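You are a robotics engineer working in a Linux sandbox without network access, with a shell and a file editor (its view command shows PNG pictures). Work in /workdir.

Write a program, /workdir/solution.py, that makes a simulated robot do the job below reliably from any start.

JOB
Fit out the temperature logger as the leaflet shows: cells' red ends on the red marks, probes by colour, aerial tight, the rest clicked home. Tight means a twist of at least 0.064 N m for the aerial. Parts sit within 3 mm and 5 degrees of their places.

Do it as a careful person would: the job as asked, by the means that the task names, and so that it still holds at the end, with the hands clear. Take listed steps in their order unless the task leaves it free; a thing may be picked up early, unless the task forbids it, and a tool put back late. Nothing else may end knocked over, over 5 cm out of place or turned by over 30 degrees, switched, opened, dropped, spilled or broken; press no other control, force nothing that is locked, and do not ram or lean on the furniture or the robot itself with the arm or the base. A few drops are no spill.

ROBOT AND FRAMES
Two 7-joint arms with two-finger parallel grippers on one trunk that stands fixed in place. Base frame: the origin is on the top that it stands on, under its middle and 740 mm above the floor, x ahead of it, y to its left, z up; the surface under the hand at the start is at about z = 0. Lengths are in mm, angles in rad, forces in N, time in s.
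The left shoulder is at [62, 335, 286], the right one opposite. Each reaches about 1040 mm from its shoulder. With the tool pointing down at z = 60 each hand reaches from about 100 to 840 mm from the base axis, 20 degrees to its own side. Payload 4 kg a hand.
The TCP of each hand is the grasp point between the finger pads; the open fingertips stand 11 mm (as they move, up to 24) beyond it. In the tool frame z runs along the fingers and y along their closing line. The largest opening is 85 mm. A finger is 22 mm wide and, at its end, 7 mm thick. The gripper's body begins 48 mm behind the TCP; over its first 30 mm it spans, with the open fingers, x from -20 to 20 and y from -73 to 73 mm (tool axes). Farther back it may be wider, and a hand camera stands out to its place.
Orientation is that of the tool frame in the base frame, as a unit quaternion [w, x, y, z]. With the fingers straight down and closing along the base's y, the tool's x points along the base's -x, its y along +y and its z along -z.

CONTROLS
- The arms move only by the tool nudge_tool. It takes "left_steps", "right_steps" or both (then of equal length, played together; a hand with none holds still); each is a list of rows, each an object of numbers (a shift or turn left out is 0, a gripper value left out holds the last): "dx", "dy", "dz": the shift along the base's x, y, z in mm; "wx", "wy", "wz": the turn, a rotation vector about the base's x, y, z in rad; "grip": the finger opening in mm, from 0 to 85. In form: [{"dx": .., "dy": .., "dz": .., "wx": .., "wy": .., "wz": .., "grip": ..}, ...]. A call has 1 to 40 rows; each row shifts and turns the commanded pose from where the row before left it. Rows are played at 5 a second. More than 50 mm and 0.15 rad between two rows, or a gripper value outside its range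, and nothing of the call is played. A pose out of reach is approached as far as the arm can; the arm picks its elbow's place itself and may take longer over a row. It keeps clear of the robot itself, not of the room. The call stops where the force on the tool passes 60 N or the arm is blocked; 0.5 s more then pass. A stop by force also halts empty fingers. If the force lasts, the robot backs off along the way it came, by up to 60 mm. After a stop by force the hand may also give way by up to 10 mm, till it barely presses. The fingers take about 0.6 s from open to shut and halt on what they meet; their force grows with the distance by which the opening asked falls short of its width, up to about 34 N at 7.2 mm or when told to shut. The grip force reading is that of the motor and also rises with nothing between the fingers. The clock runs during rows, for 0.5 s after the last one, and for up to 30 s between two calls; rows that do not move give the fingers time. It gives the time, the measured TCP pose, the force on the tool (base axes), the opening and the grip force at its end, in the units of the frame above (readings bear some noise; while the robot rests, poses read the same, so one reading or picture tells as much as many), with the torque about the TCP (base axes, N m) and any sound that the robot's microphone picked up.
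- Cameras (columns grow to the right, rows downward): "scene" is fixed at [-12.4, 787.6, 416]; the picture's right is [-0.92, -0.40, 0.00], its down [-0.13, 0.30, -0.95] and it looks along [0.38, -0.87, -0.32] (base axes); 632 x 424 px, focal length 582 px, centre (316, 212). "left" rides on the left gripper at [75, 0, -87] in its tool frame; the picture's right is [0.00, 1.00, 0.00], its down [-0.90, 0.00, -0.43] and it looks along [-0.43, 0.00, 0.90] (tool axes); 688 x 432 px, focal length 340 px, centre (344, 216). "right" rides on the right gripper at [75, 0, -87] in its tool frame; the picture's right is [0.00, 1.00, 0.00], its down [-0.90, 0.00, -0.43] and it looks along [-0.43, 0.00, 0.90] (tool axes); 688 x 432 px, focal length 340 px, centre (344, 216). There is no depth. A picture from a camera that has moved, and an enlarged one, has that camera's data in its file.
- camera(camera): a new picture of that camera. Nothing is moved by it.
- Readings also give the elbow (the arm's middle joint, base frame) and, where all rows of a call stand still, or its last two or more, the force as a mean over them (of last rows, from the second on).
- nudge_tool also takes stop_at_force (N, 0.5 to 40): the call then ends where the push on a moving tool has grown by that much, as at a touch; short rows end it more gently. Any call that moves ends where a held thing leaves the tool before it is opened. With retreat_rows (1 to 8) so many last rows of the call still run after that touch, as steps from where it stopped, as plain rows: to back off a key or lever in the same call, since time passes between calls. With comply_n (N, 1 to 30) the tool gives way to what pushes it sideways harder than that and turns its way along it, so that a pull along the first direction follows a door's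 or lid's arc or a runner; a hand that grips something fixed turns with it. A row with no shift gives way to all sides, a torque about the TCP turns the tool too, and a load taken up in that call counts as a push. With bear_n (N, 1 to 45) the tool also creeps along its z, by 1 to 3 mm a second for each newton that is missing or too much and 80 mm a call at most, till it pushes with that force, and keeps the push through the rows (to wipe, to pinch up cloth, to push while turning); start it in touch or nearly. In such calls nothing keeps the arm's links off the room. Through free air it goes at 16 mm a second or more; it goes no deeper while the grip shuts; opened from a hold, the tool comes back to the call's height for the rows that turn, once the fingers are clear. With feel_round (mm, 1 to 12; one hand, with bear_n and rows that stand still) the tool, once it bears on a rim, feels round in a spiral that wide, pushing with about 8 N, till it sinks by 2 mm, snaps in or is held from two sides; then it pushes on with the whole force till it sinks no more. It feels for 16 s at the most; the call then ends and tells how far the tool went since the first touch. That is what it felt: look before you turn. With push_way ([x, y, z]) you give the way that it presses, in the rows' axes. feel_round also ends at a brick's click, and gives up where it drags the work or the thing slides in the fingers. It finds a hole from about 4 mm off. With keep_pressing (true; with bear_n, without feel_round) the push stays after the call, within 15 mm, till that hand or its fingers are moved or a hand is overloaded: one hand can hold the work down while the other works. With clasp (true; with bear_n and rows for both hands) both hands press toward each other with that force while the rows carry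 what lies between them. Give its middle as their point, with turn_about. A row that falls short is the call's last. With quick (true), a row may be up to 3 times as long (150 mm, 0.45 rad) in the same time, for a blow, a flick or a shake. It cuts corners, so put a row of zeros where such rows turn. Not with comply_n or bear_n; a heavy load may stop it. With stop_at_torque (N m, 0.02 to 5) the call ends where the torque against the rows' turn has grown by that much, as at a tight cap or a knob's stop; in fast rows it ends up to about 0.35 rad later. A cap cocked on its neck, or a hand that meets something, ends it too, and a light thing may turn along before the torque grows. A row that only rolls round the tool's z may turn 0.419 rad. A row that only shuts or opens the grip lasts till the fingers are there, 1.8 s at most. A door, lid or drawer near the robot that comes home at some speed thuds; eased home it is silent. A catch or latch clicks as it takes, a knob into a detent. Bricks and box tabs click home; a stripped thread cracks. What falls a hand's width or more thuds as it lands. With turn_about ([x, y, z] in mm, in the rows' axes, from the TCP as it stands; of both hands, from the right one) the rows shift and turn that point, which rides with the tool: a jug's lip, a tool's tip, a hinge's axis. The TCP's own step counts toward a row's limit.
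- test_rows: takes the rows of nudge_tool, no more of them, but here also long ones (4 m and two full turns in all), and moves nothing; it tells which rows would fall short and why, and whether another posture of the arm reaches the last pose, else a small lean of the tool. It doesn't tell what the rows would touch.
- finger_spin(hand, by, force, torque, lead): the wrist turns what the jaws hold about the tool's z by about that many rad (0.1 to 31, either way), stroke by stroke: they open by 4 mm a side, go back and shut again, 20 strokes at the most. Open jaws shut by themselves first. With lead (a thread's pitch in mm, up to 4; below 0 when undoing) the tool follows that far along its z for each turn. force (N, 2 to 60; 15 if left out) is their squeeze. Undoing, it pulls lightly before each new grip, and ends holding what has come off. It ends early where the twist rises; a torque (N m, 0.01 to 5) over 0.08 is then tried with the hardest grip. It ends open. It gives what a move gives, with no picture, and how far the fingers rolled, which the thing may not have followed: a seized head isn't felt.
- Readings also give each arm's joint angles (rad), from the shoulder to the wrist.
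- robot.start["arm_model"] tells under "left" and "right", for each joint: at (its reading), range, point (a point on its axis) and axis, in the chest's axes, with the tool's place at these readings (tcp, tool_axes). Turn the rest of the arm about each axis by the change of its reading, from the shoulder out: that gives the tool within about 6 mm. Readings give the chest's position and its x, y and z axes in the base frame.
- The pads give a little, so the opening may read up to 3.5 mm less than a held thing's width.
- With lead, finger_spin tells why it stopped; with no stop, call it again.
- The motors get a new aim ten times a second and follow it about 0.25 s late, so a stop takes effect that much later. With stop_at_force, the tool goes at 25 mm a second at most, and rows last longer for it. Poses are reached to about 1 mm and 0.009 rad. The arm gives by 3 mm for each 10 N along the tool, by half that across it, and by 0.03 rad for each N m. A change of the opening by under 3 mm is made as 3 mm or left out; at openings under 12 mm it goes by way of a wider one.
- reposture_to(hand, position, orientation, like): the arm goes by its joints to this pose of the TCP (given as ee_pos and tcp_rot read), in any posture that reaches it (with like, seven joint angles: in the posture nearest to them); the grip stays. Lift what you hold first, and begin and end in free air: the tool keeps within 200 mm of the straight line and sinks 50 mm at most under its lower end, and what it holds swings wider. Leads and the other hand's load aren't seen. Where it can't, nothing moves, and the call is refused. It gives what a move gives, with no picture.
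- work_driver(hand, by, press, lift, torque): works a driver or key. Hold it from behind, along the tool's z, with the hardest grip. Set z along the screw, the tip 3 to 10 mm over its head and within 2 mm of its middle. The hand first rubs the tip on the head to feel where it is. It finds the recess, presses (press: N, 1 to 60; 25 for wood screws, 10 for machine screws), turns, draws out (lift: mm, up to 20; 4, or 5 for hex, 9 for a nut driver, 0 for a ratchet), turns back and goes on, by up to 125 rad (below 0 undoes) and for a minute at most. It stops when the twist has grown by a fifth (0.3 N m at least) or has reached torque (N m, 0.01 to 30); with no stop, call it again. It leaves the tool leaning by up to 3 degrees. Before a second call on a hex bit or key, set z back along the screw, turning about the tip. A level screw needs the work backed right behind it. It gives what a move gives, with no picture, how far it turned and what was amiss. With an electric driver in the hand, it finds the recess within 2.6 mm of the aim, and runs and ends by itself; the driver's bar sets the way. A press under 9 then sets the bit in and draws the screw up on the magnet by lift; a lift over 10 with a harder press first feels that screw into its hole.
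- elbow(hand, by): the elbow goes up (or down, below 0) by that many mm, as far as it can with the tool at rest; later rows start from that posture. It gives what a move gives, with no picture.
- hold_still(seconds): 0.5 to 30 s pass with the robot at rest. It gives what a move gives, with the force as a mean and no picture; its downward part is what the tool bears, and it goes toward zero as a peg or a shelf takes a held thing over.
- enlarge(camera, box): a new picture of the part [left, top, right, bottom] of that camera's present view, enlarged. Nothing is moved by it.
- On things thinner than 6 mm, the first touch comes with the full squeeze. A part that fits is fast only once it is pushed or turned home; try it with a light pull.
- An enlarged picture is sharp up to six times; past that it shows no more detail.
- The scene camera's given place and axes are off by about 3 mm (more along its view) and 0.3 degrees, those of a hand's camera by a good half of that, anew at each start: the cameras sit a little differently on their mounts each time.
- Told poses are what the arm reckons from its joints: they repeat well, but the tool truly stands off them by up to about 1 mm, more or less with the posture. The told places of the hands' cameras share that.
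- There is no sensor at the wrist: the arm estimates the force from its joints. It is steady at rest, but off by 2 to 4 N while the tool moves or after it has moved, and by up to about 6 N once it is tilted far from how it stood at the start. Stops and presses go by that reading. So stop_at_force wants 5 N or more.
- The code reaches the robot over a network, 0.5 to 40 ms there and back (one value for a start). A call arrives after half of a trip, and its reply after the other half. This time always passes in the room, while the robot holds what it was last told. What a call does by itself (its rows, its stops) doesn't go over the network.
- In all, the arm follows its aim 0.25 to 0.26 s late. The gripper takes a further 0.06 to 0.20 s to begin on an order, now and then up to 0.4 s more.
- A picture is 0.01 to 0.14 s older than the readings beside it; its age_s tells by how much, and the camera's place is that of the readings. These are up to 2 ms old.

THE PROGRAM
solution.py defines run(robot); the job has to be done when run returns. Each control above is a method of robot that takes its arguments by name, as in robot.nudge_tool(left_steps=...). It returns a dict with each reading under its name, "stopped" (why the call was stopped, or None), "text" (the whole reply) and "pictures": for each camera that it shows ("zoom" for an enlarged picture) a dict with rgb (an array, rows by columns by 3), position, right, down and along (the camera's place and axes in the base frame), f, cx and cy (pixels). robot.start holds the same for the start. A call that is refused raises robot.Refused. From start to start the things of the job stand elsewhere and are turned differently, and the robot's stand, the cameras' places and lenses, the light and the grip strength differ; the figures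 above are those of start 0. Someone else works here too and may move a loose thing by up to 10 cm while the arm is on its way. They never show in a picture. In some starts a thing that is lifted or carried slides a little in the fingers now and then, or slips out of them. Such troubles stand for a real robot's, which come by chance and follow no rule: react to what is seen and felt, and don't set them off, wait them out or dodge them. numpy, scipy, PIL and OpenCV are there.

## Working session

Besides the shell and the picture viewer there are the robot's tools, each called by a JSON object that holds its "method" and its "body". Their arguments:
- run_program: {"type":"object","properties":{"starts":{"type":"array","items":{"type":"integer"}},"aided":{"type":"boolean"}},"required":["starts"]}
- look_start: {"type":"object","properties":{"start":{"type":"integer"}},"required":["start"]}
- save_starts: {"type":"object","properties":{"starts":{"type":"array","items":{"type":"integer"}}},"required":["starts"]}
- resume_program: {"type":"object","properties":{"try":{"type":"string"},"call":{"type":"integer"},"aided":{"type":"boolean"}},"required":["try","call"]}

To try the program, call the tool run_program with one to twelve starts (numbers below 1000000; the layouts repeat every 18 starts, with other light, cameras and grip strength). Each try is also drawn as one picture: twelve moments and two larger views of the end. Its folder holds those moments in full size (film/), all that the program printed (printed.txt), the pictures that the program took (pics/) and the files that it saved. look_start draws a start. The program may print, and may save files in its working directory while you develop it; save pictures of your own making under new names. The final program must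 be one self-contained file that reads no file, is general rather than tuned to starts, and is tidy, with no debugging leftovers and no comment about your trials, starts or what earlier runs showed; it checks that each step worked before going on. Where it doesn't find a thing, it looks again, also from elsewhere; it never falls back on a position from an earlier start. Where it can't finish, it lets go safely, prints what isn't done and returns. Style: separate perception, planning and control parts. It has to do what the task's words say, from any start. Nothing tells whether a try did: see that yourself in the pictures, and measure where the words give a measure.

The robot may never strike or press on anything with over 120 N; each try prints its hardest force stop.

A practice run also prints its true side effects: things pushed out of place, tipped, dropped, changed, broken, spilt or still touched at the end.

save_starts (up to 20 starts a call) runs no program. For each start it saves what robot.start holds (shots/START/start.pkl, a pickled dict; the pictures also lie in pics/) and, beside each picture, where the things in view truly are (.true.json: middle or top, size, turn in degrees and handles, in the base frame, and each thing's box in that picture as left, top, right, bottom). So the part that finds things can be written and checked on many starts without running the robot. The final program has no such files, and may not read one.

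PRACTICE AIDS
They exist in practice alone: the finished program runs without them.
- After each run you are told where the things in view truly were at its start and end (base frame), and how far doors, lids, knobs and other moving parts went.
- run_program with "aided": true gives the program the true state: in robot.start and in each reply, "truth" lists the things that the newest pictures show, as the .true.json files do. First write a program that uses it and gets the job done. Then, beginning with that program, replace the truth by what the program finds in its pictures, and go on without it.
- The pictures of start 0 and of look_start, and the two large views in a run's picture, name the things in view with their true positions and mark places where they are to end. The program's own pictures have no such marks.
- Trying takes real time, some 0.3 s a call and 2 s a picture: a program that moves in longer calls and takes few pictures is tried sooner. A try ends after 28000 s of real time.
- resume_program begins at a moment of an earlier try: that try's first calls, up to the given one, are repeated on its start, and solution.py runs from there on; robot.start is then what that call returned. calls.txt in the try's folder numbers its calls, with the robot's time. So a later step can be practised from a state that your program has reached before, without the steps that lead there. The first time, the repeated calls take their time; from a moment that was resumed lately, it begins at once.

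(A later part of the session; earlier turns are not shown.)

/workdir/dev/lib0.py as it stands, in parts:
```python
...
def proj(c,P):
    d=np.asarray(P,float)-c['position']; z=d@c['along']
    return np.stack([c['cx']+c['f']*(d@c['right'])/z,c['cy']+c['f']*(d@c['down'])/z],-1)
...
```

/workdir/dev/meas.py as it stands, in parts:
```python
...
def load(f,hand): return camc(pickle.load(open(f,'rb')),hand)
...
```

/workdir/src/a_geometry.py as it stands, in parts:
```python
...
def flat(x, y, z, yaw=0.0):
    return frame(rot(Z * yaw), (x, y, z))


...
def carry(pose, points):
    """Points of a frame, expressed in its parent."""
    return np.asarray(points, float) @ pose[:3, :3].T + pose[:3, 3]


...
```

{"method": "run_program", "body": {"starts": [18,19,20,21,22,23,24,25,26], "aided": true}}

```text
start 18: the program ran to its end; ended at 139 s after 68 calls; force stops 0; side effects: none; picture: runs/011_start18/film.png
truly, at the start (base frame, mm): logger case middle [352.0, 6.0, 29.0], turned -100.0 degrees; lithium cell middle [343.0, 308.0, 23.0], turned -3.0 degrees; lithium cell middle [263.0, 113.0, 13.0], turned 163.0 degrees; battery cover middle [440.0, 303.0, 28.0], turned -118.0 degrees; display module middle [260.0, -161.0, 12.0], turned 24.0 degrees; memory stick middle [369.0, -217.0, 16.0], turned 150.0 degrees; aerial middle [351.0, -304.0, 53.0], turned -96.0 degrees; red probe middle [411.0, -240.0, 55.0], turned -96.0 degrees; yellow probe middle [404.0, -316.0, 55.0], turned -96.0 degrees; green probe middle [415.0, -203.0, 55.0], turned -96.0 degrees; purple probe middle [407.0, -278.0, 55.0], turned -96.0 degrees; probe board middle [352.0, -254.0, 13.0], turned -96.0 degrees; logger leaflet middle [587.0, -47.0, 133.0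], turned -94.0 degrees; battery board middle [376.0, 272.0, 7.0], turned -93.0 degrees
truly, at the end (base frame, mm): logger case middle [352.0, 6.0, 29.0], turned -100.0 degrees; lithium cell middle [343.0, 308.0, 23.0], turned -3.0 degrees; lithium cell middle [263.0, 113.0, 13.0], turned 163.0 degrees; battery cover middle [440.0, 303.0, 28.0], turned -118.0 degrees; display module middle [260.0, -161.0, 12.0], turned 24.0 degrees; memory stick middle [369.0, -217.0, 16.0], turned 150.0 degrees; aerial middle [351.0, -304.0, 53.0], turned -96.0 degrees; red probe middle [411.0, -240.0, 55.0], turned -96.0 degrees; yellow probe middle [404.0, -316.0, 55.0], turned -96.0 degrees; green probe middle [415.0, -203.0, 55.0], turned -96.0 degrees; purple probe middle [407.0, -278.0, 55.0], turned -96.0 degrees
lithium cell 0.0
lithium cell2 0.0
battery cover 0.1
display module 0.11
memory stick 0.11
aerial 0.0
purple probe 0.0
green probe 0.0
done 138.6

start 19: the program ran to its end; ended at 137 s after 68 calls; force stops 0; side effects: none; picture: runs/011_start19/film.png
truly, at the start (base frame, mm): logger case middle [172.0, 111.0, 29.0], turned 69.0 degrees; lithium cell middle [233.0, 525.0, 13.0], turned -180.0 degrees; lithium cell middle [316.0, 365.0, 23.0], turned 4.0 degrees; battery cover middle [337.0, 423.0, 27.0], turned 143.0 degrees; display module middle [235.0, -100.0, 22.0], turned -54.0 degrees; memory stick middle [333.0, -251.0, 6.0], turned -113.0 degrees; aerial middle [233.0, -191.0, 53.0], turned -90.0 degrees; red probe middle [287.0, -123.0, 55.0], turned -90.0 degrees; yellow probe middle [287.0, -199.0, 55.0], turned -90.0 degrees; green probe middle [287.0, -85.0, 55.0], turned -90.0 degrees; purple probe middle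 [287.0, -161.0, 55.0], turned -90.0 degrees; logger leaflet middle [510.0, 15.0, 133.0], turned -92.0 degrees; battery board middle [279.0, 354.0, 7.0], turned -81.0 degrees; probe board middle [229.0, -141.0, 13.0], turned -90.0 degrees
truly, at the end (base frame, mm): logger case middle [172.0, 111.0, 29.0], turned 69.0 degrees; lithium cell middle [233.0, 525.0, 13.0], turned -180.0 degrees; lithium cell middle [316.0, 365.0, 23.0], turned 4.0 degrees; battery cover middle [337.0, 423.0, 27.0], turned 143.0 degrees; display module middle [235.0, -100.0, 22.0], turned -54.0 degrees; memory stick middle [333.0, -251.0, 6.0], turned -113.0 degrees; aerial middle [233.0, -191.0, 53.0], turned -90.0 degrees; red probe middle [287.0, -123.0, 55.0], turned -90.0 degrees; yellow probe middle [287.0, -199.0, 55.0], turned -90.0 degrees; green probe middle [287.0, -85.0, 55.0], turned -90.0 degrees; purple probe middle [287.0, -161.0, 55.0], turned -90.0 degrees; battery board middle [279.0, 354.0, 7.0], turned -81.0 degrees
lithium cell 0.21
lithium cell2 0.1
battery cover 0.0
display module 0.1
memory stick 0.21
aerial 0.11
purple probe 0.1
green probe 0.0
done 137.3

start 20: the program ran to its end; ended at 181 s after 73 calls; force stops 0; side effects: none; picture: runs/011_start20/film.png
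truly, at the start (base frame, mm): logger case middle [213.0, 102.0, 29.0], turned -156.0 degrees; lithium cell middle [237.0, 416.0, 23.0], turned 136.0 degrees; lithium cell middle [196.0, 283.0, 23.0], turned -85.0 degrees; battery cover middle [329.0, 416.0, 26.0], turned 75.0 degrees; display module middle [183.0, -73.0, 22.0], turned 81.0 degrees; memory stick middle [350.0, -185.0, 6.0], turned -24.0 degrees; aerial middle [241.0, -197.0, 53.0], turned -98.0 degrees; red probe middle [304.0, -136.0, 55.0], turned -98.0 degrees; yellow probe middle [293.0, -211.0, 55.0], turned -98.0 degrees; green probe middle [309.0, -98.0, 55.0], turned -98.0 degrees; purple probe middle [298.0, -173.0, 55.0], turned -98.0 degrees; logger leaflet middle [494.0, 194.0, 133.0], turned -94.0 degrees; probe board middle [244.0, -147.0, 13.0], turned -98.0 degrees; battery board middle [262.0, 342.0, 7.0], turned -79.0 degrees
truly, at the end (base frame, mm): logger case middle [213.0, 102.0, 29.0], turned -156.0 degrees; lithium cell middle [237.0, 416.0, 23.0], turned 136.0 degrees; lithium cell middle [196.0, 283.0, 23.0], turned -85.0 degrees; battery cover middle [329.0, 416.0, 26.0], turned 75.0 degrees; display module middle [183.0, -73.0, 22.0], turned 81.0 degrees; memory stick middle [350.0, -185.0, 6.0], turned -24.0 degrees; aerial middle [241.0, -197.0, 53.0], turned -98.0 degrees; red probe middle [304.0, -136.0, 55.0], turned -98.0 degrees; yellow probe middle [293.0, -211.0, 55.0], turned -98.0 degrees; green probe middle [309.0, -98.0, 55.0], turned -98.0 degrees; purple probe middle [298.0, -173.0, 55.0], turned -98.0 degrees; battery board middle [262.0, 342.0, 7.0], turned -79.0 degrees
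lithium cell 0.73
lithium cell2 1.16
SHORT left [177.1 176.6 182.2] [179.61 178.58 182.55] [1.112, -0.096, 0.182, 2.41, 0.026, 0.827, 2.707]
battery cover 0.0
display module 0.0
memory stick 0.1
aerial 0.11
purple probe 0.09
green probe 0.1
done 181.0

start 21: the program ran to its end; ended at 117 s after 65 calls; force stops 0; side effects: none; picture: runs/011_start21/film.png
truly, at the start (base frame, mm): logger case middle [278.0, 12.0, 29.0], turned 100.0 degrees; lithium cell middle [341.0, 291.0, 23.0], turned -12.0 degrees; lithium cell middle [317.0, 195.0, 23.0], turned 0.0 degrees; battery cover middle [413.0, 241.0, 26.0], turned -102.0 degrees; display module middle [278.0, -184.0, 17.0], turned 16.0 degrees; memory stick middle [438.0, -170.0, 13.0], turned 80.0 degrees; aerial middle [373.0, -311.0, 53.0], turned -78.0 degrees; red probe middle [411.0, -232.0, 55.0], turned -78.0 degrees; yellow probe middle [427.0, -306.0, 55.0], turned -78.0 degrees; green probe middle [403.0, -195.0, 55.0], turned -78.0 degrees; purple probe middle [419.0, -269.0, 55.0], turned -78.0 degrees; logger leaflet middle [606.0, -29.0, 133.0], turned -97.0 degrees; battery board middle [368.0, 250.0, 7.0], turned -102.0 degrees; probe board middle [359.0, -263.0, 13.0], turned -78.0 degrees
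truly, at the end (base frame, mm): logger case middle [278.0, 12.0, 29.0], turned 100.0 degrees; lithium cell middle [341.0, 291.0, 23.0], turned -12.0 degrees; lithium cell middle [317.0, 195.0, 23.0], turned 0.0 degrees; battery cover middle [413.0, 241.0, 26.0], turned -102.0 degrees; display module middle [278.0, -184.0, 17.0], turned 16.0 degrees; memory stick middle [438.0, -170.0, 13.0], turned 80.0 degrees; aerial middle [373.0, -311.0, 53.0], turned -78.0 degrees; red probe middle [411.0, -232.0, 55.0], turned -78.0 degrees; yellow probe middle [427.0, -306.0, 55.0], turned -78.0 degrees; green probe middle [403.0, -195.0, 55.0], turned -78.0 degrees; purple probe middle [419.0, -269.0, 55.0], turned -78.0 degrees
lithium cell 0.0
lithium cell2 0.1
battery cover 0.0
display module 0.0
memory stick 0.12
aerial 0.1
purple probe 0.0
green probe 0.0
done 117.0

start 22: the program ran to its end; ended at 147 s after 69 calls; force stops 0; side effects: none; picture: runs/011_start22/film.png
truly, at the start (base frame, mm): logger case middle [307.0, -5.0, 29.0], turned -151.0 degrees; lithium cell middle [334.0, 390.0, 13.0], turned -5.0 degrees; lithium cell middle [334.0, 296.0, 23.0], turned -11.0 degrees; battery cover middle [418.0, 302.0, 28.0], turned 90.0 degrees; display module middle [354.0, -155.0, 17.0], turned 175.0 degrees; aerial middle [367.0, -322.0, 53.0], turned -95.0 degrees; red probe middle [426.0, -257.0, 55.0], turned -95.0 degrees; yellow probe middle [420.0, -333.0, 55.0], turned -95.0 degrees; green probe middle [430.0, -220.0, 55.0], turned -95.0 degrees; purple probe middle [423.0, -295.0, 55.0], turned -95.0 degrees; logger leaflet middle [595.0, 3.0, 133.0], turned -85.0 degrees; probe board middle [367.0, -271.0, 13.0], turned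 -95.0 degrees; battery board middle [359.0, 288.0, 7.0], turned -93.0 degrees
truly, at the end (base frame, mm): logger case middle [307.0, -5.0, 29.0], turned -151.0 degrees; lithium cell middle [334.0, 390.0, 13.0], turned -5.0 degrees; lithium cell middle [334.0, 296.0, 23.0], turned -11.0 degrees; battery cover middle [418.0, 302.0, 28.0], turned 90.0 degrees; display module middle [354.0, -155.0, 17.0], turned 175.0 degrees; memory stick middle [280.0, -164.0, 6.0], turned -33.0 degrees; aerial middle [367.0, -322.0, 53.0], turned -95.0 degrees; red probe middle [426.0, -257.0, 55.0], turned -95.0 degrees; yellow probe middle [420.0, -333.0, 55.0], turned -95.0 degrees; green probe middle [430.0, -220.0, 55.0], turned -95.0 degrees; purple probe middle [423.0, -295.0, 55.0], turned -95.0 degrees; battery board middle [359.0, 288.0, 7.0], turned -93.0 degrees
lithium cell 0.1
lithium cell2 0.1
battery cover 0.0
display module 0.0
memory stick 0.0
aerial 0.08
purple probe 0.1
green probe 0.0
done 147.3

start 23: the program ran to its end; ended at 170 s after 71 calls; force stops 0; side effects: none; picture: runs/011_start23/film.png
truly, at the start (base frame, mm): logger case middle [302.0, 64.0, 29.0], turned 96.0 degrees; lithium cell middle [269.0, 347.0, 23.0], turned 21.0 degrees; lithium cell middle [312.0, 244.0, 23.0], turned 159.0 degrees; battery cover middle [367.0, 317.0, 28.0], turned 94.0 degrees; display module middle [225.0, -187.0, 22.0], turned -84.0 degrees; memory stick middle [316.0, -219.0, 16.0], turned 57.0 degrees; aerial middle [303.0, -262.0, 53.0], turned -87.0 degrees; red probe middle [353.0, -190.0, 55.0], turned -87.0 degrees; yellow probe middle [358.0, -266.0, 55.0], turned -87.0 degrees; green probe middle [351.0, -152.0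, 55.0], turned -87.0 degrees; purple probe middle [356.0, -228.0, 55.0], turned -87.0 degrees; logger leaflet middle [524.0, -25.0, 133.0], turned -87.0 degrees; probe board middle [297.0, -212.0, 13.0], turned -87.0 degrees; battery board middle [314.0, 327.0, 7.0], turned -69.0 degrees
truly, at the end (base frame, mm): logger case middle [302.0, 64.0, 29.0], turned 96.0 degrees; lithium cell middle [269.0, 347.0, 23.0], turned 21.0 degrees; lithium cell middle [312.0, 244.0, 23.0], turned 159.0 degrees; battery cover middle [367.0, 317.0, 28.0], turned 94.0 degrees; display module middle [225.0, -187.0, 22.0], turned -84.0 degrees; memory stick middle [316.0, -219.0, 16.0], turned 57.0 degrees; aerial middle [303.0, -262.0, 53.0], turned -87.0 degrees; red probe middle [353.0, -190.0, 55.0], turned -87.0 degrees; yellow probe middle [358.0, -266.0, 55.0], turned -87.0 degrees; green probe middle [351.0, -152.0, 55.0], turned -87.0 degrees; purple probe middle [356.0, -228.0, 55.0], turned -87.0 degrees; battery board middle [314.0, 327.0, 7.0], turned -69.0 degrees
lithium cell 0.0
lithium cell2 0.11
battery cover 0.0
display module 0.1
memory stick 0.0
aerial 0.1
purple probe 0.0
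green probe 0.0
done 170.3

start 24: the program ran to its end; ended at 126 s after 66 calls; force stops 0; side effects: none; picture: runs/011_start24/film.png
truly, at the start (base frame, mm): logger case middle [366.0, 88.0, 29.0], turned -72.0 degrees; lithium cell middle [323.0, 399.0, 23.0], turned -2.0 degrees; lithium cell middle [281.0, 319.0, 23.0], turned -65.0 degrees; battery cover middle [456.0, 417.0, 21.0], turned 124.0 degrees; display module middle [355.0, -109.0, 22.0], turned -114.0 degrees; memory stick middle [259.0, -106.0, 6.0], turned 159.0 degrees; aerial middle [349.0, -208.0, 53.0], turned -98.0 degrees; red probe middle [413.0, -147.0, 55.0], turned -98.0 degrees; yellow probe middle [402.0, -223.0, 55.0], turned -98.0 degrees; green probe middle [418.0, -110.0, 55.0], turned -98.0 degrees; purple probe middle [407.0, -185.0, 55.0], turned -98.0 degrees; logger leaflet middle [586.0, 80.0, 133.0], turned -90.0 degrees; probe board middle [353.0, -158.0, 13.0], turned -98.0 degrees; battery board middle [357.0, 362.0, 7.0], turned -92.0 degrees
truly, at the end (base frame, mm): logger case middle [366.0, 88.0, 29.0], turned -72.0 degrees; lithium cell middle [323.0, 399.0, 23.0], turned -2.0 degrees; lithium cell middle [281.0, 319.0, 23.0], turned -65.0 degrees; battery cover middle [456.0, 417.0, 21.0], turned 124.0 degrees; display module middle [355.0, -109.0, 22.0], turned -114.0 degrees; memory stick middle [259.0, -106.0, 6.0], turned 159.0 degrees; aerial middle [349.0, -208.0, 53.0], turned -98.0 degrees; red probe middle [413.0, -147.0, 55.0], turned -98.0 degrees; yellow probe middle [402.0, -223.0, 55.0], turned -98.0 degrees; green probe middle [418.0, -110.0, 55.0], turned -98.0 degrees; purple probe middle [407.0, -185.0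, 55.0], turned -98.0 degrees; battery board middle [357.0, 362.0, 7.0], turned -92.0 degrees
lithium cell 0.0
lithium cell2 0.53
battery cover 0.0
display module 0.0
memory stick 0.0
aerial 0.1
purple probe 0.0
green probe 0.0
done 126.3

start 25: the program ran to its end; ended at 167 s after 71 calls; force stops 0; side effects: none; picture: runs/011_start25/film.png
truly, at the start (base frame, mm): logger case middle [336.0, -35.0, 29.0], turned 58.0 degrees; lithium cell middle [342.0, 395.0, 13.0], turned -177.0 degrees; lithium cell middle [302.0, 180.0, 23.0], turned -90.0 degrees; battery cover middle [454.0, 272.0, 21.0], turned -75.0 degrees; display module middle [362.0, -310.0, 22.0], turned -110.0 degrees; memory stick middle [348.0, -229.0, 13.0], turned -155.0 degrees; aerial middle [365.0, -376.0, 53.0], turned -87.0 degrees; red probe middle [415.0, -304.0, 55.0], turned -87.0 degrees; yellow probe middle [419.0, -380.0, 55.0], turned -87.0 degrees; green probe middle [413.0, -266.0, 55.0], turned -87.0 degrees; purple probe middle [417.0, -342.0, 55.0], turned -87.0 degrees; logger leaflet middle [588.0, -46.0, 133.0], turned -89.0 degrees; probe board middle [358.0, -326.0, 13.0], turned -87.0 degrees; battery board middle [364.0, 203.0, 7.0], turned -89.0 degrees
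truly, at the end (base frame, mm): logger case middle [336.0, -35.0, 29.0], turned 58.0 degrees; lithium cell middle [342.0, 395.0, 13.0], turned -177.0 degrees; lithium cell middle [302.0, 180.0, 23.0], turned -90.0 degrees; battery cover middle [454.0, 272.0, 21.0], turned -75.0 degrees; display module middle [362.0, -310.0, 22.0], turned -110.0 degrees; memory stick middle [348.0, -229.0, 13.0], turned -155.0 degrees; aerial middle [365.0, -376.0, 53.0], turned -87.0 degrees; red probe middle [415.0, -304.0, 55.0], turned -87.0 degrees; yellow probe middle [419.0, -380.0, 55.0], turned -87.0 degrees; green probe middle [413.0, -266.0, 55.0], turned -87.0 degrees; purple probe middle [417.0, -342.0, 55.0], turned -87.0 degrees; probe board middle [358.0, -326.0, 13.0], turned -87.0 degrees
lithium cell 0.1
lithium cell2 0.0
battery cover 0.1
display module 0.03
memory stick 0.1
aerial 0.1
purple probe 0.0
green probe 0.0
done 167.3

start 26: the program ran to its end; ended at 144 s after 68 calls; force stops 0; side effects: none; picture: runs/011_start26/film.png
truly, at the start (base frame, mm): logger case middle [338.0, 96.0, 29.0], turned -158.0 degrees; lithium cell middle [367.0, 357.0, 23.0], turned 69.0 degrees; lithium cell middle [261.0, 256.0, 13.0], turned 131.0 degrees; battery cover middle [451.0, 297.0, 23.0], turned 89.0 degrees; display module middle [278.0, -134.0, 22.0], turned -149.0 degrees; memory stick middle [395.0, -263.0, 6.0], turned 59.0 degrees; aerial middle [362.0, -205.0, 53.0], turned -90.0 degrees; red probe middle [416.0, -136.0, 55.0], turned -90.0 degrees; yellow probe middle [416.0, -212.0, 55.0], turned -90.0 degrees; green probe middle [416.0, -98.0, 55.0], turned -90.0 degrees; purple probe middle [416.0, -174.0, 55.0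], turned -90.0 degrees; probe board middle [358.0, -155.0, 13.0], turned -90.0 degrees; logger leaflet middle [613.0, 68.0, 133.0], turned -96.0 degrees; battery board middle [370.0, 351.0, 7.0], turned -92.0 degrees
truly, at the end (base frame, mm): logger case middle [338.0, 96.0, 29.0], turned -158.0 degrees; lithium cell middle [367.0, 357.0, 23.0], turned 69.0 degrees; lithium cell middle [261.0, 256.0, 13.0], turned 131.0 degrees; battery cover middle [451.0, 297.0, 23.0], turned 89.0 degrees; display module middle [278.0, -134.0, 22.0], turned -149.0 degrees; memory stick middle [395.0, -263.0, 6.0], turned 59.0 degrees; aerial middle [362.0, -205.0, 53.0], turned -90.0 degrees; red probe middle [416.0, -136.0, 55.0], turned -90.0 degrees; yellow probe middle [416.0, -212.0, 55.0], turned -90.0 degrees; green probe middle [416.0, -98.0, 55.0], turned -90.0 degrees; purple probe middle [416.0, -174.0, 55.0], turned -90.0 degrees; battery board middle [370.0, 351.0, 7.0], turned -92.0 degrees
lithium cell 0.0
lithium cell2 0.52
battery cover 0.11
display module 0.0
memory stick 0.1
aerial 0.0
purple probe 0.0
green probe 0.0
done 143.8
```

```bash
cd /workdir; cat > dev/data.py <<'E'
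import pickle,glob,re
def runs(pat='runs/011_start*'):
    return {int(re.search(r'start(\d+)',d).group(1)):d for d in sorted(glob.glob(pat))}
def get(d): return pickle.load(open(d+'/data.pkl','rb'))
import numpy as np,cv2
def montage(ims,out,cols,sc):
    ims=[cv2.resize(i,(int(688*sc),int(432*sc)),interpolation=cv2.INTER_AREA) for i in ims]
    while len(ims)%cols: ims.append(ims[0]*0)
    cv2.imwrite(out,np.vstack([np.hstack(ims[i:i+cols]) for i in range(0,len(ims),cols)])[...,::-1])
E
python - <<'E'
import sys; sys.path.insert(0,'dev')
from data import *
ims=[]
for s,d in runs().items():
    data,truth=get(d)
    for tag,k in (('display module',0),('display module',1),('memory stick',0),('aerial',0),('purple probe',1),('lithium cell2',0)):
        ims.append([p for p in data if p['tag']==tag][k]['rgb'])
montage(ims,'view/a.png',6,0.42)
E
```

```text
(no output)
```

View /workdir/view/a.png

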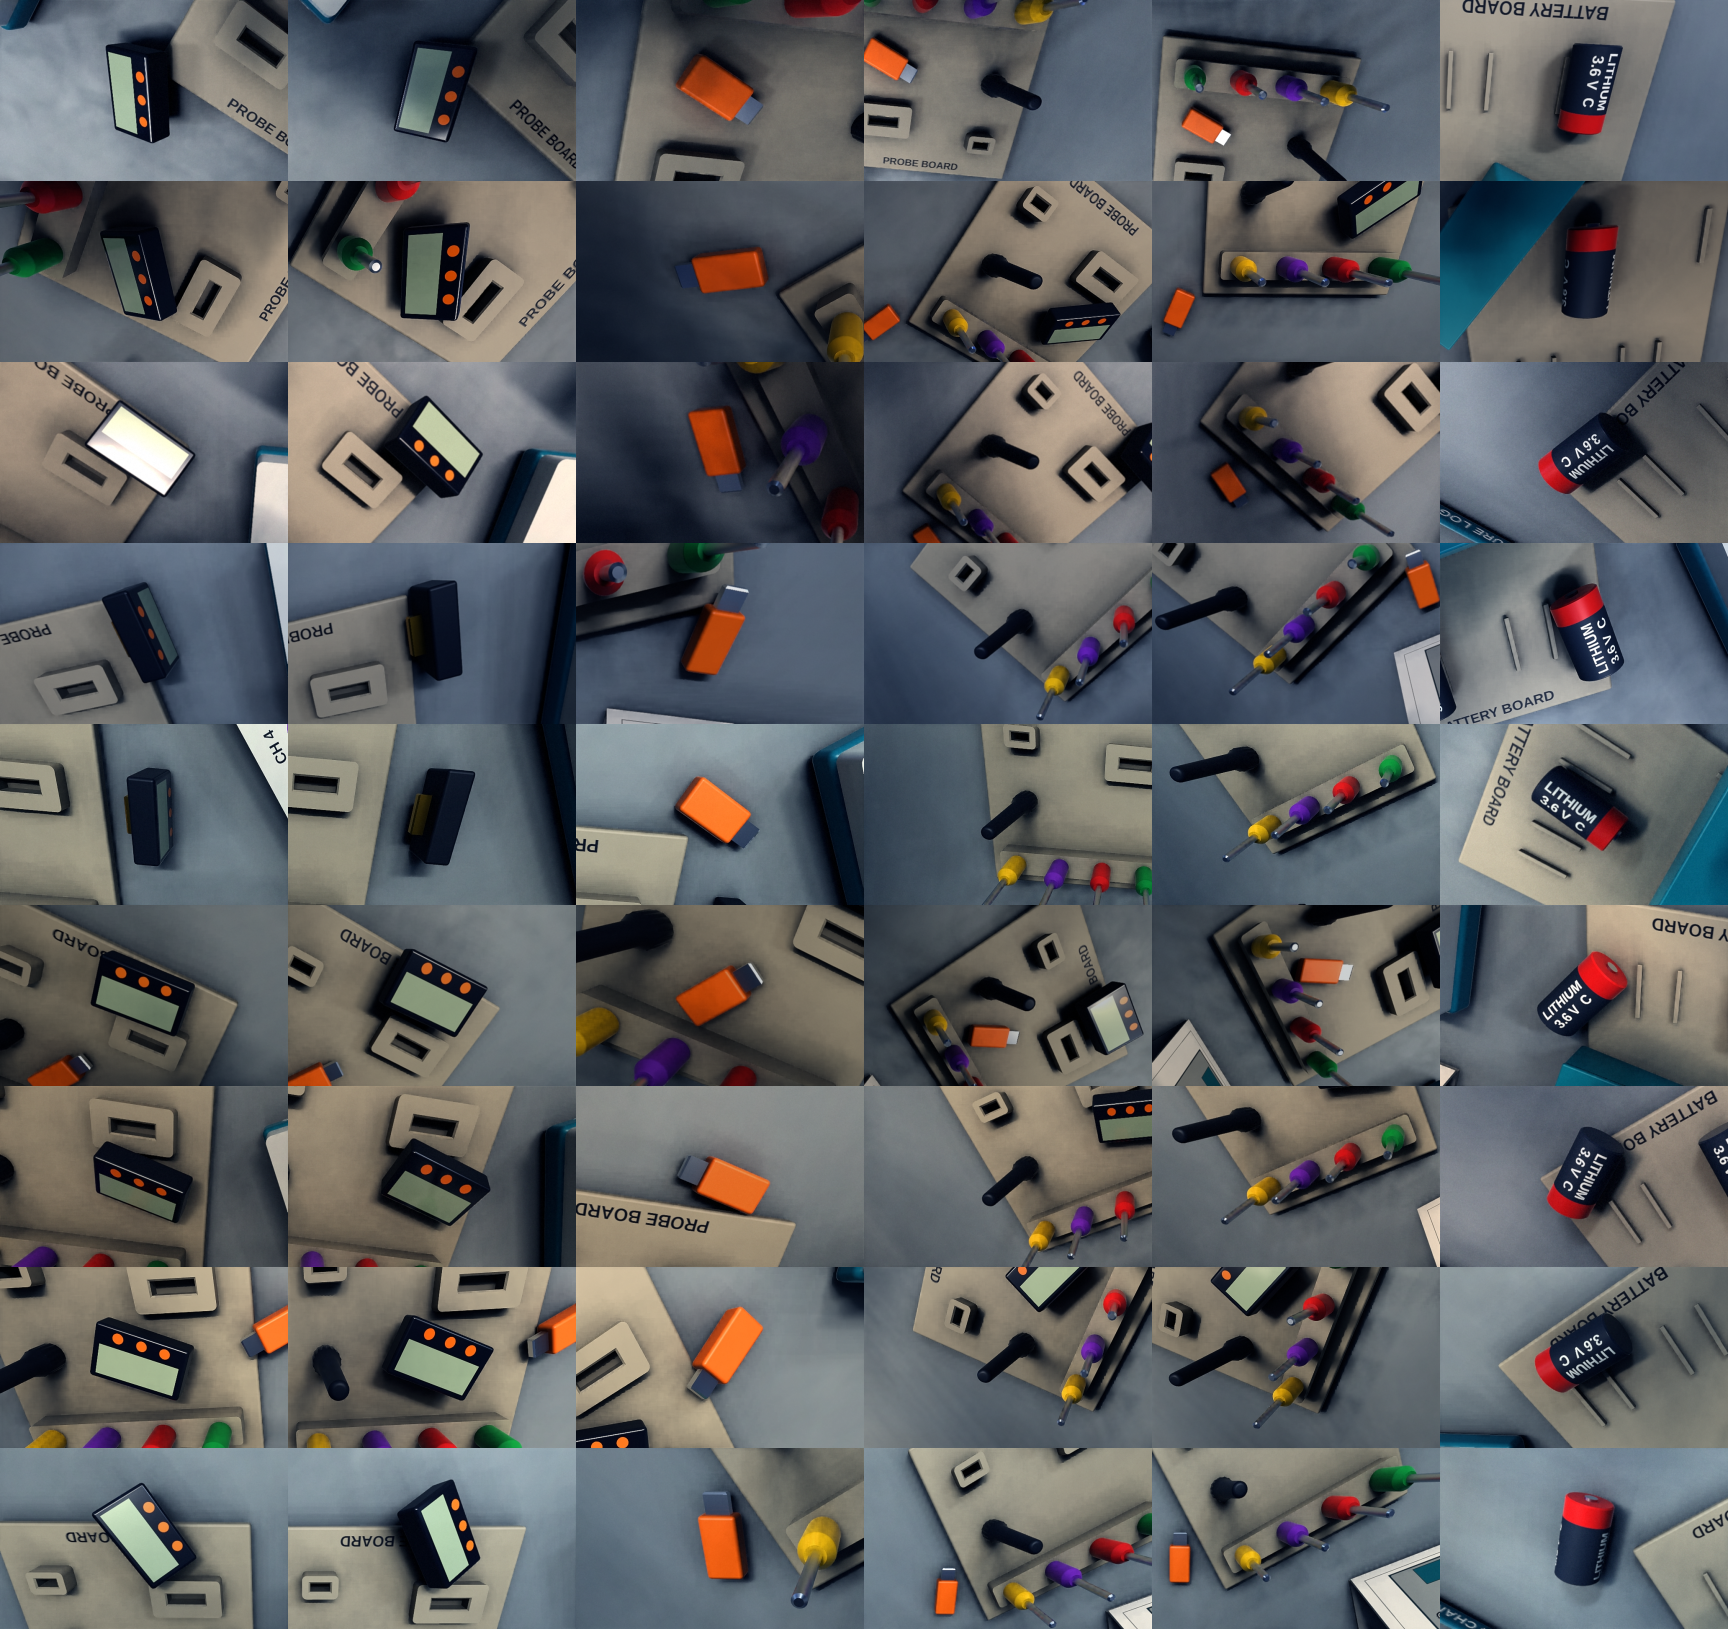

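```bash
cd /workdir; cat > dev/t4.py <<'E'
import sys; sys.path.insert(0,'dev')
from data import *
from lib0 import proj
for f in ('src/a_geometry.py','src/b_models.py'): exec(open(f).read())
np.set_printoptions(precision=2,suppress=True,linewidth=170)
S={}
def wb(pics):
    px=np.concatenate([p['rgb'][:270:4,120:560:4].reshape(-1,3) for p in pics]).astype(float)
    px=px[(px.mean(1)>60)&(px.max(1)<235)]
    g=np.median(px/px.mean(1,keepdims=True),0); return g
for s,d in runs().items():
    data,T=get(d)
    G={h:wb([p for p in data if p['hand']==h and p['tag']=='survey']) for h in ('left','right')}
    print(s,G)
    pts={}
    for k,t in T.items():
        c=np.array(t['centre']); P=flat(*c,math.radians(t['yaw']))
        if k.endswith('probe'): pts[k]=[c+[0,0,-17]]
        if k=='aerial': pts['dark']=[c,c-Z*30,c+Z*30]
        if 'cover' in k: pts['teal']=carry(P,[[0,0,0],[40,0,0],[-40,0,0]])
        if 'stick' in k: pts['orange']=[c]
        if 'cell' in k: pts.setdefault('redcell',[]).append(carry(P,[20,0,0]))
        if k=='probe board': pts['beige']=carry(P,[[10,-5,-3],[10,-55,-3],[70,-75,-3],[-70,-75,-3]])
        if k=='battery board': pts['beige2']=carry(P,[[0,-55,3],[65,-70,3],[-65,-70,3]])
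        if k=='logger case':
            pts['white']=carry(P,[[0,15,7],[90,0,7],[-90,-60,7]]); pts['table']=carry(P,[[130,100,-29],[-130,100,-29],[130,-100,-29],[-130,-100,-29]])
            pts['baydark']=carry(P,[[-30,-51,7],[27,-51,7]])
            for n,x in zip(('ringP','ringG','ringY','ringR'),(30,-8,-46,-84)): pts[n]=carry(P,[[x+8.5,40,7],[x-8.5,40,7]])
    for p in data:
        im=cv2.blur(p['rgb'].astype(np.float32),(2,2))/G[p['hand']]
        for k,P in pts.items():
            if k.startswith('ring') and p['tag']!='case': continue
            for u,v in proj(p,np.array(P)):
                if 5<u<683 and 5<v<(425 if p['f']>600 else 270): S.setdefault(k,[]).append(im[int(v),int(u)])
for k,v in S.items():
    v=np.array(v); hsv=cv2.cvtColor(v[None].astype(np.float32),cv2.COLOR_RGB2HSV)[0]
    h=hsv[:,0]; h=np.where(h>330,h-360,h); ch=(v.max(1)-v.min(1))/(v.max(1)+15); q=[3,10,50,90,97]
    print(k.ljust(13),len(v),'hue',np.percentile(h,q).round(),'sat',np.percentile(ch,q),'val',np.percentile(v.max(1),q).round(),'warm',np.percentile((v[:,0]-v[:,2])/(v[:,0]+v[:,2]+20),q))
pickle.dump(S,open('dev/cols.pkl','wb'))
E
python dev/t4.py
```

```text
18 {'left': array([0.9 , 0.99, 1.11]), 'right': array([0.92, 1.  , 1.08])}
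19 {'left': array([0.95, 0.99, 1.05]), 'right': array([0.94, 0.99, 1.06])}
20 {'left': array([0.93, 0.99, 1.08]), 'right': array([0.94, 0.99, 1.07])}
21 {'left': array([0.85, 0.99, 1.16]), 'right': array([0.85, 0.99, 1.17])}
22 {'left': array([0.91, 1.01, 1.08]), 'right': array([0.89, 1.02, 1.09])}
23 {'left': array([0.96, 1.  , 1.03]), 'right': array([0.94, 1.01, 1.04])}
24 {'left': array([0.97, 0.99, 1.04]), 'right': array([0.97, 1.01, 1.02])}
25 {'left': array([0.9 , 1.01, 1.09]), 'right': array([0.96, 1.01, 1.03])}
26 {'left': array([0.92, 1.02, 1.06]), 'right': array([0.89, 1.01, 1.1 ])}
white         232 hue [23. 27. 31. 35. 45.] sat [0.04 0.09 0.14 0.19 0.21] val [149. 178. 225. 275. 284.] warm [0.02 0.05 0.08 0.11 0.12]
table         219 hue [ 26.  30. 199. 218. 235.] sat [0.01 0.01 0.05 0.2  0.27] val [ 39.  85. 123. 174. 206.] warm [-0.15 -0.07 -0.01  0.05  0.15]
baydark       175 hue [218. 220. 223. 226. 230.] sat [0.25 0.28 0.39 0.45 0.46] val [11. 21. 33. 51. 59.] warm [-0.36 -0.34 -0.28 -0.18 -0.16]
redcell       89 hue [-13.  -7.  -2.  -1.   2.] sat [0.37 0.53 0.81 0.86 0.86] val [ 34.  45. 181. 245. 268.] warm [0.15 0.33 0.67 0.74 0.75]
beige         208 hue [ 27.  30.  32.  34. 124.] sat [0.13 0.19 0.26 0.29 0.35] val [ 31. 104. 162. 203. 222.] warm [-0.01  0.1   0.15  0.17  0.18]
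teal          97 hue [187. 187. 190. 192. 193.] sat [0.72 0.77 0.83 0.85 0.86] val [ 92. 101. 121. 142. 157.] warm [-0.8  -0.79 -0.76 -0.66 -0.59]
beige2        135 hue [ -2.  27.  31.  40. 221.] sat [0.06 0.13 0.22 0.3  0.66] val [ 35.  64. 151. 198. 216.] warm [-0.22  0.03  0.12  0.16  0.41]
orange        75 hue [16. 16. 18. 22. 24.] sat [0.66 0.74 0.84 0.89 0.91] val [144. 172. 249. 279. 286.] warm [0.51 0.62 0.75 0.83 0.86]
dark          159 hue [216. 220. 225. 231. 234.] sat [0.21 0.26 0.37 0.43 0.46] val [ 5.  7. 15. 28. 40.] warm [-0.37 -0.34 -0.28 -0.19 -0.15]
red probe     79 hue [-9. -6. -2. -1. -0.] sat [0.55 0.67 0.82 0.85 0.85] val [ 26.  46. 135. 216. 248.] warm [0.3  0.48 0.7  0.74 0.75]
yellow probe  63 hue [38. 39. 40. 42. 46.] sat [0.6  0.72 0.84 0.88 0.89] val [ 53.  84. 147. 257. 275.] warm [0.5  0.61 0.77 0.82 0.84]
green probe   74 hue [138. 139. 141. 147. 154.] sat [0.52 0.61 0.75 0.81 0.81] val [ 22.  32.  82. 133. 140.] warm [-0.49 -0.47 -0.4  -0.31 -0.28]
purple probe  72 hue [254. 261. 271. 278. 280.] sat [0.59 0.64 0.7  0.72 0.74] val [ 39.  50.  96. 149. 170.] warm [-0.38 -0.31 -0.21 -0.15 -0.13]
ringP         139 hue [267. 272. 278. 287. 290.] sat [0.3  0.44 0.68 0.72 0.74] val [109. 126. 164. 190. 205.] warm [-0.24 -0.21 -0.15 -0.05 -0.02]
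ringG         144 hue [116. 132. 138. 141. 143.] sat [0.31 0.49 0.74 0.81 0.82] val [ 89. 104. 145. 169. 198.] warm [-0.49 -0.47 -0.34 -0.09  0.01]
ringY         130 hue [36. 38. 41. 47. 49.] sat [0.51 0.59 0.79 0.87 0.88] val [144. 200. 251. 283. 295.] warm [0.35 0.43 0.67 0.8  0.82]
ringR         97 hue [-4. -3. -1.  0. 11.] sat [0.38 0.62 0.81 0.85 0.85] val [129. 162. 214. 268. 284.] warm [0.24 0.46 0.66 0.74 0.75]
```

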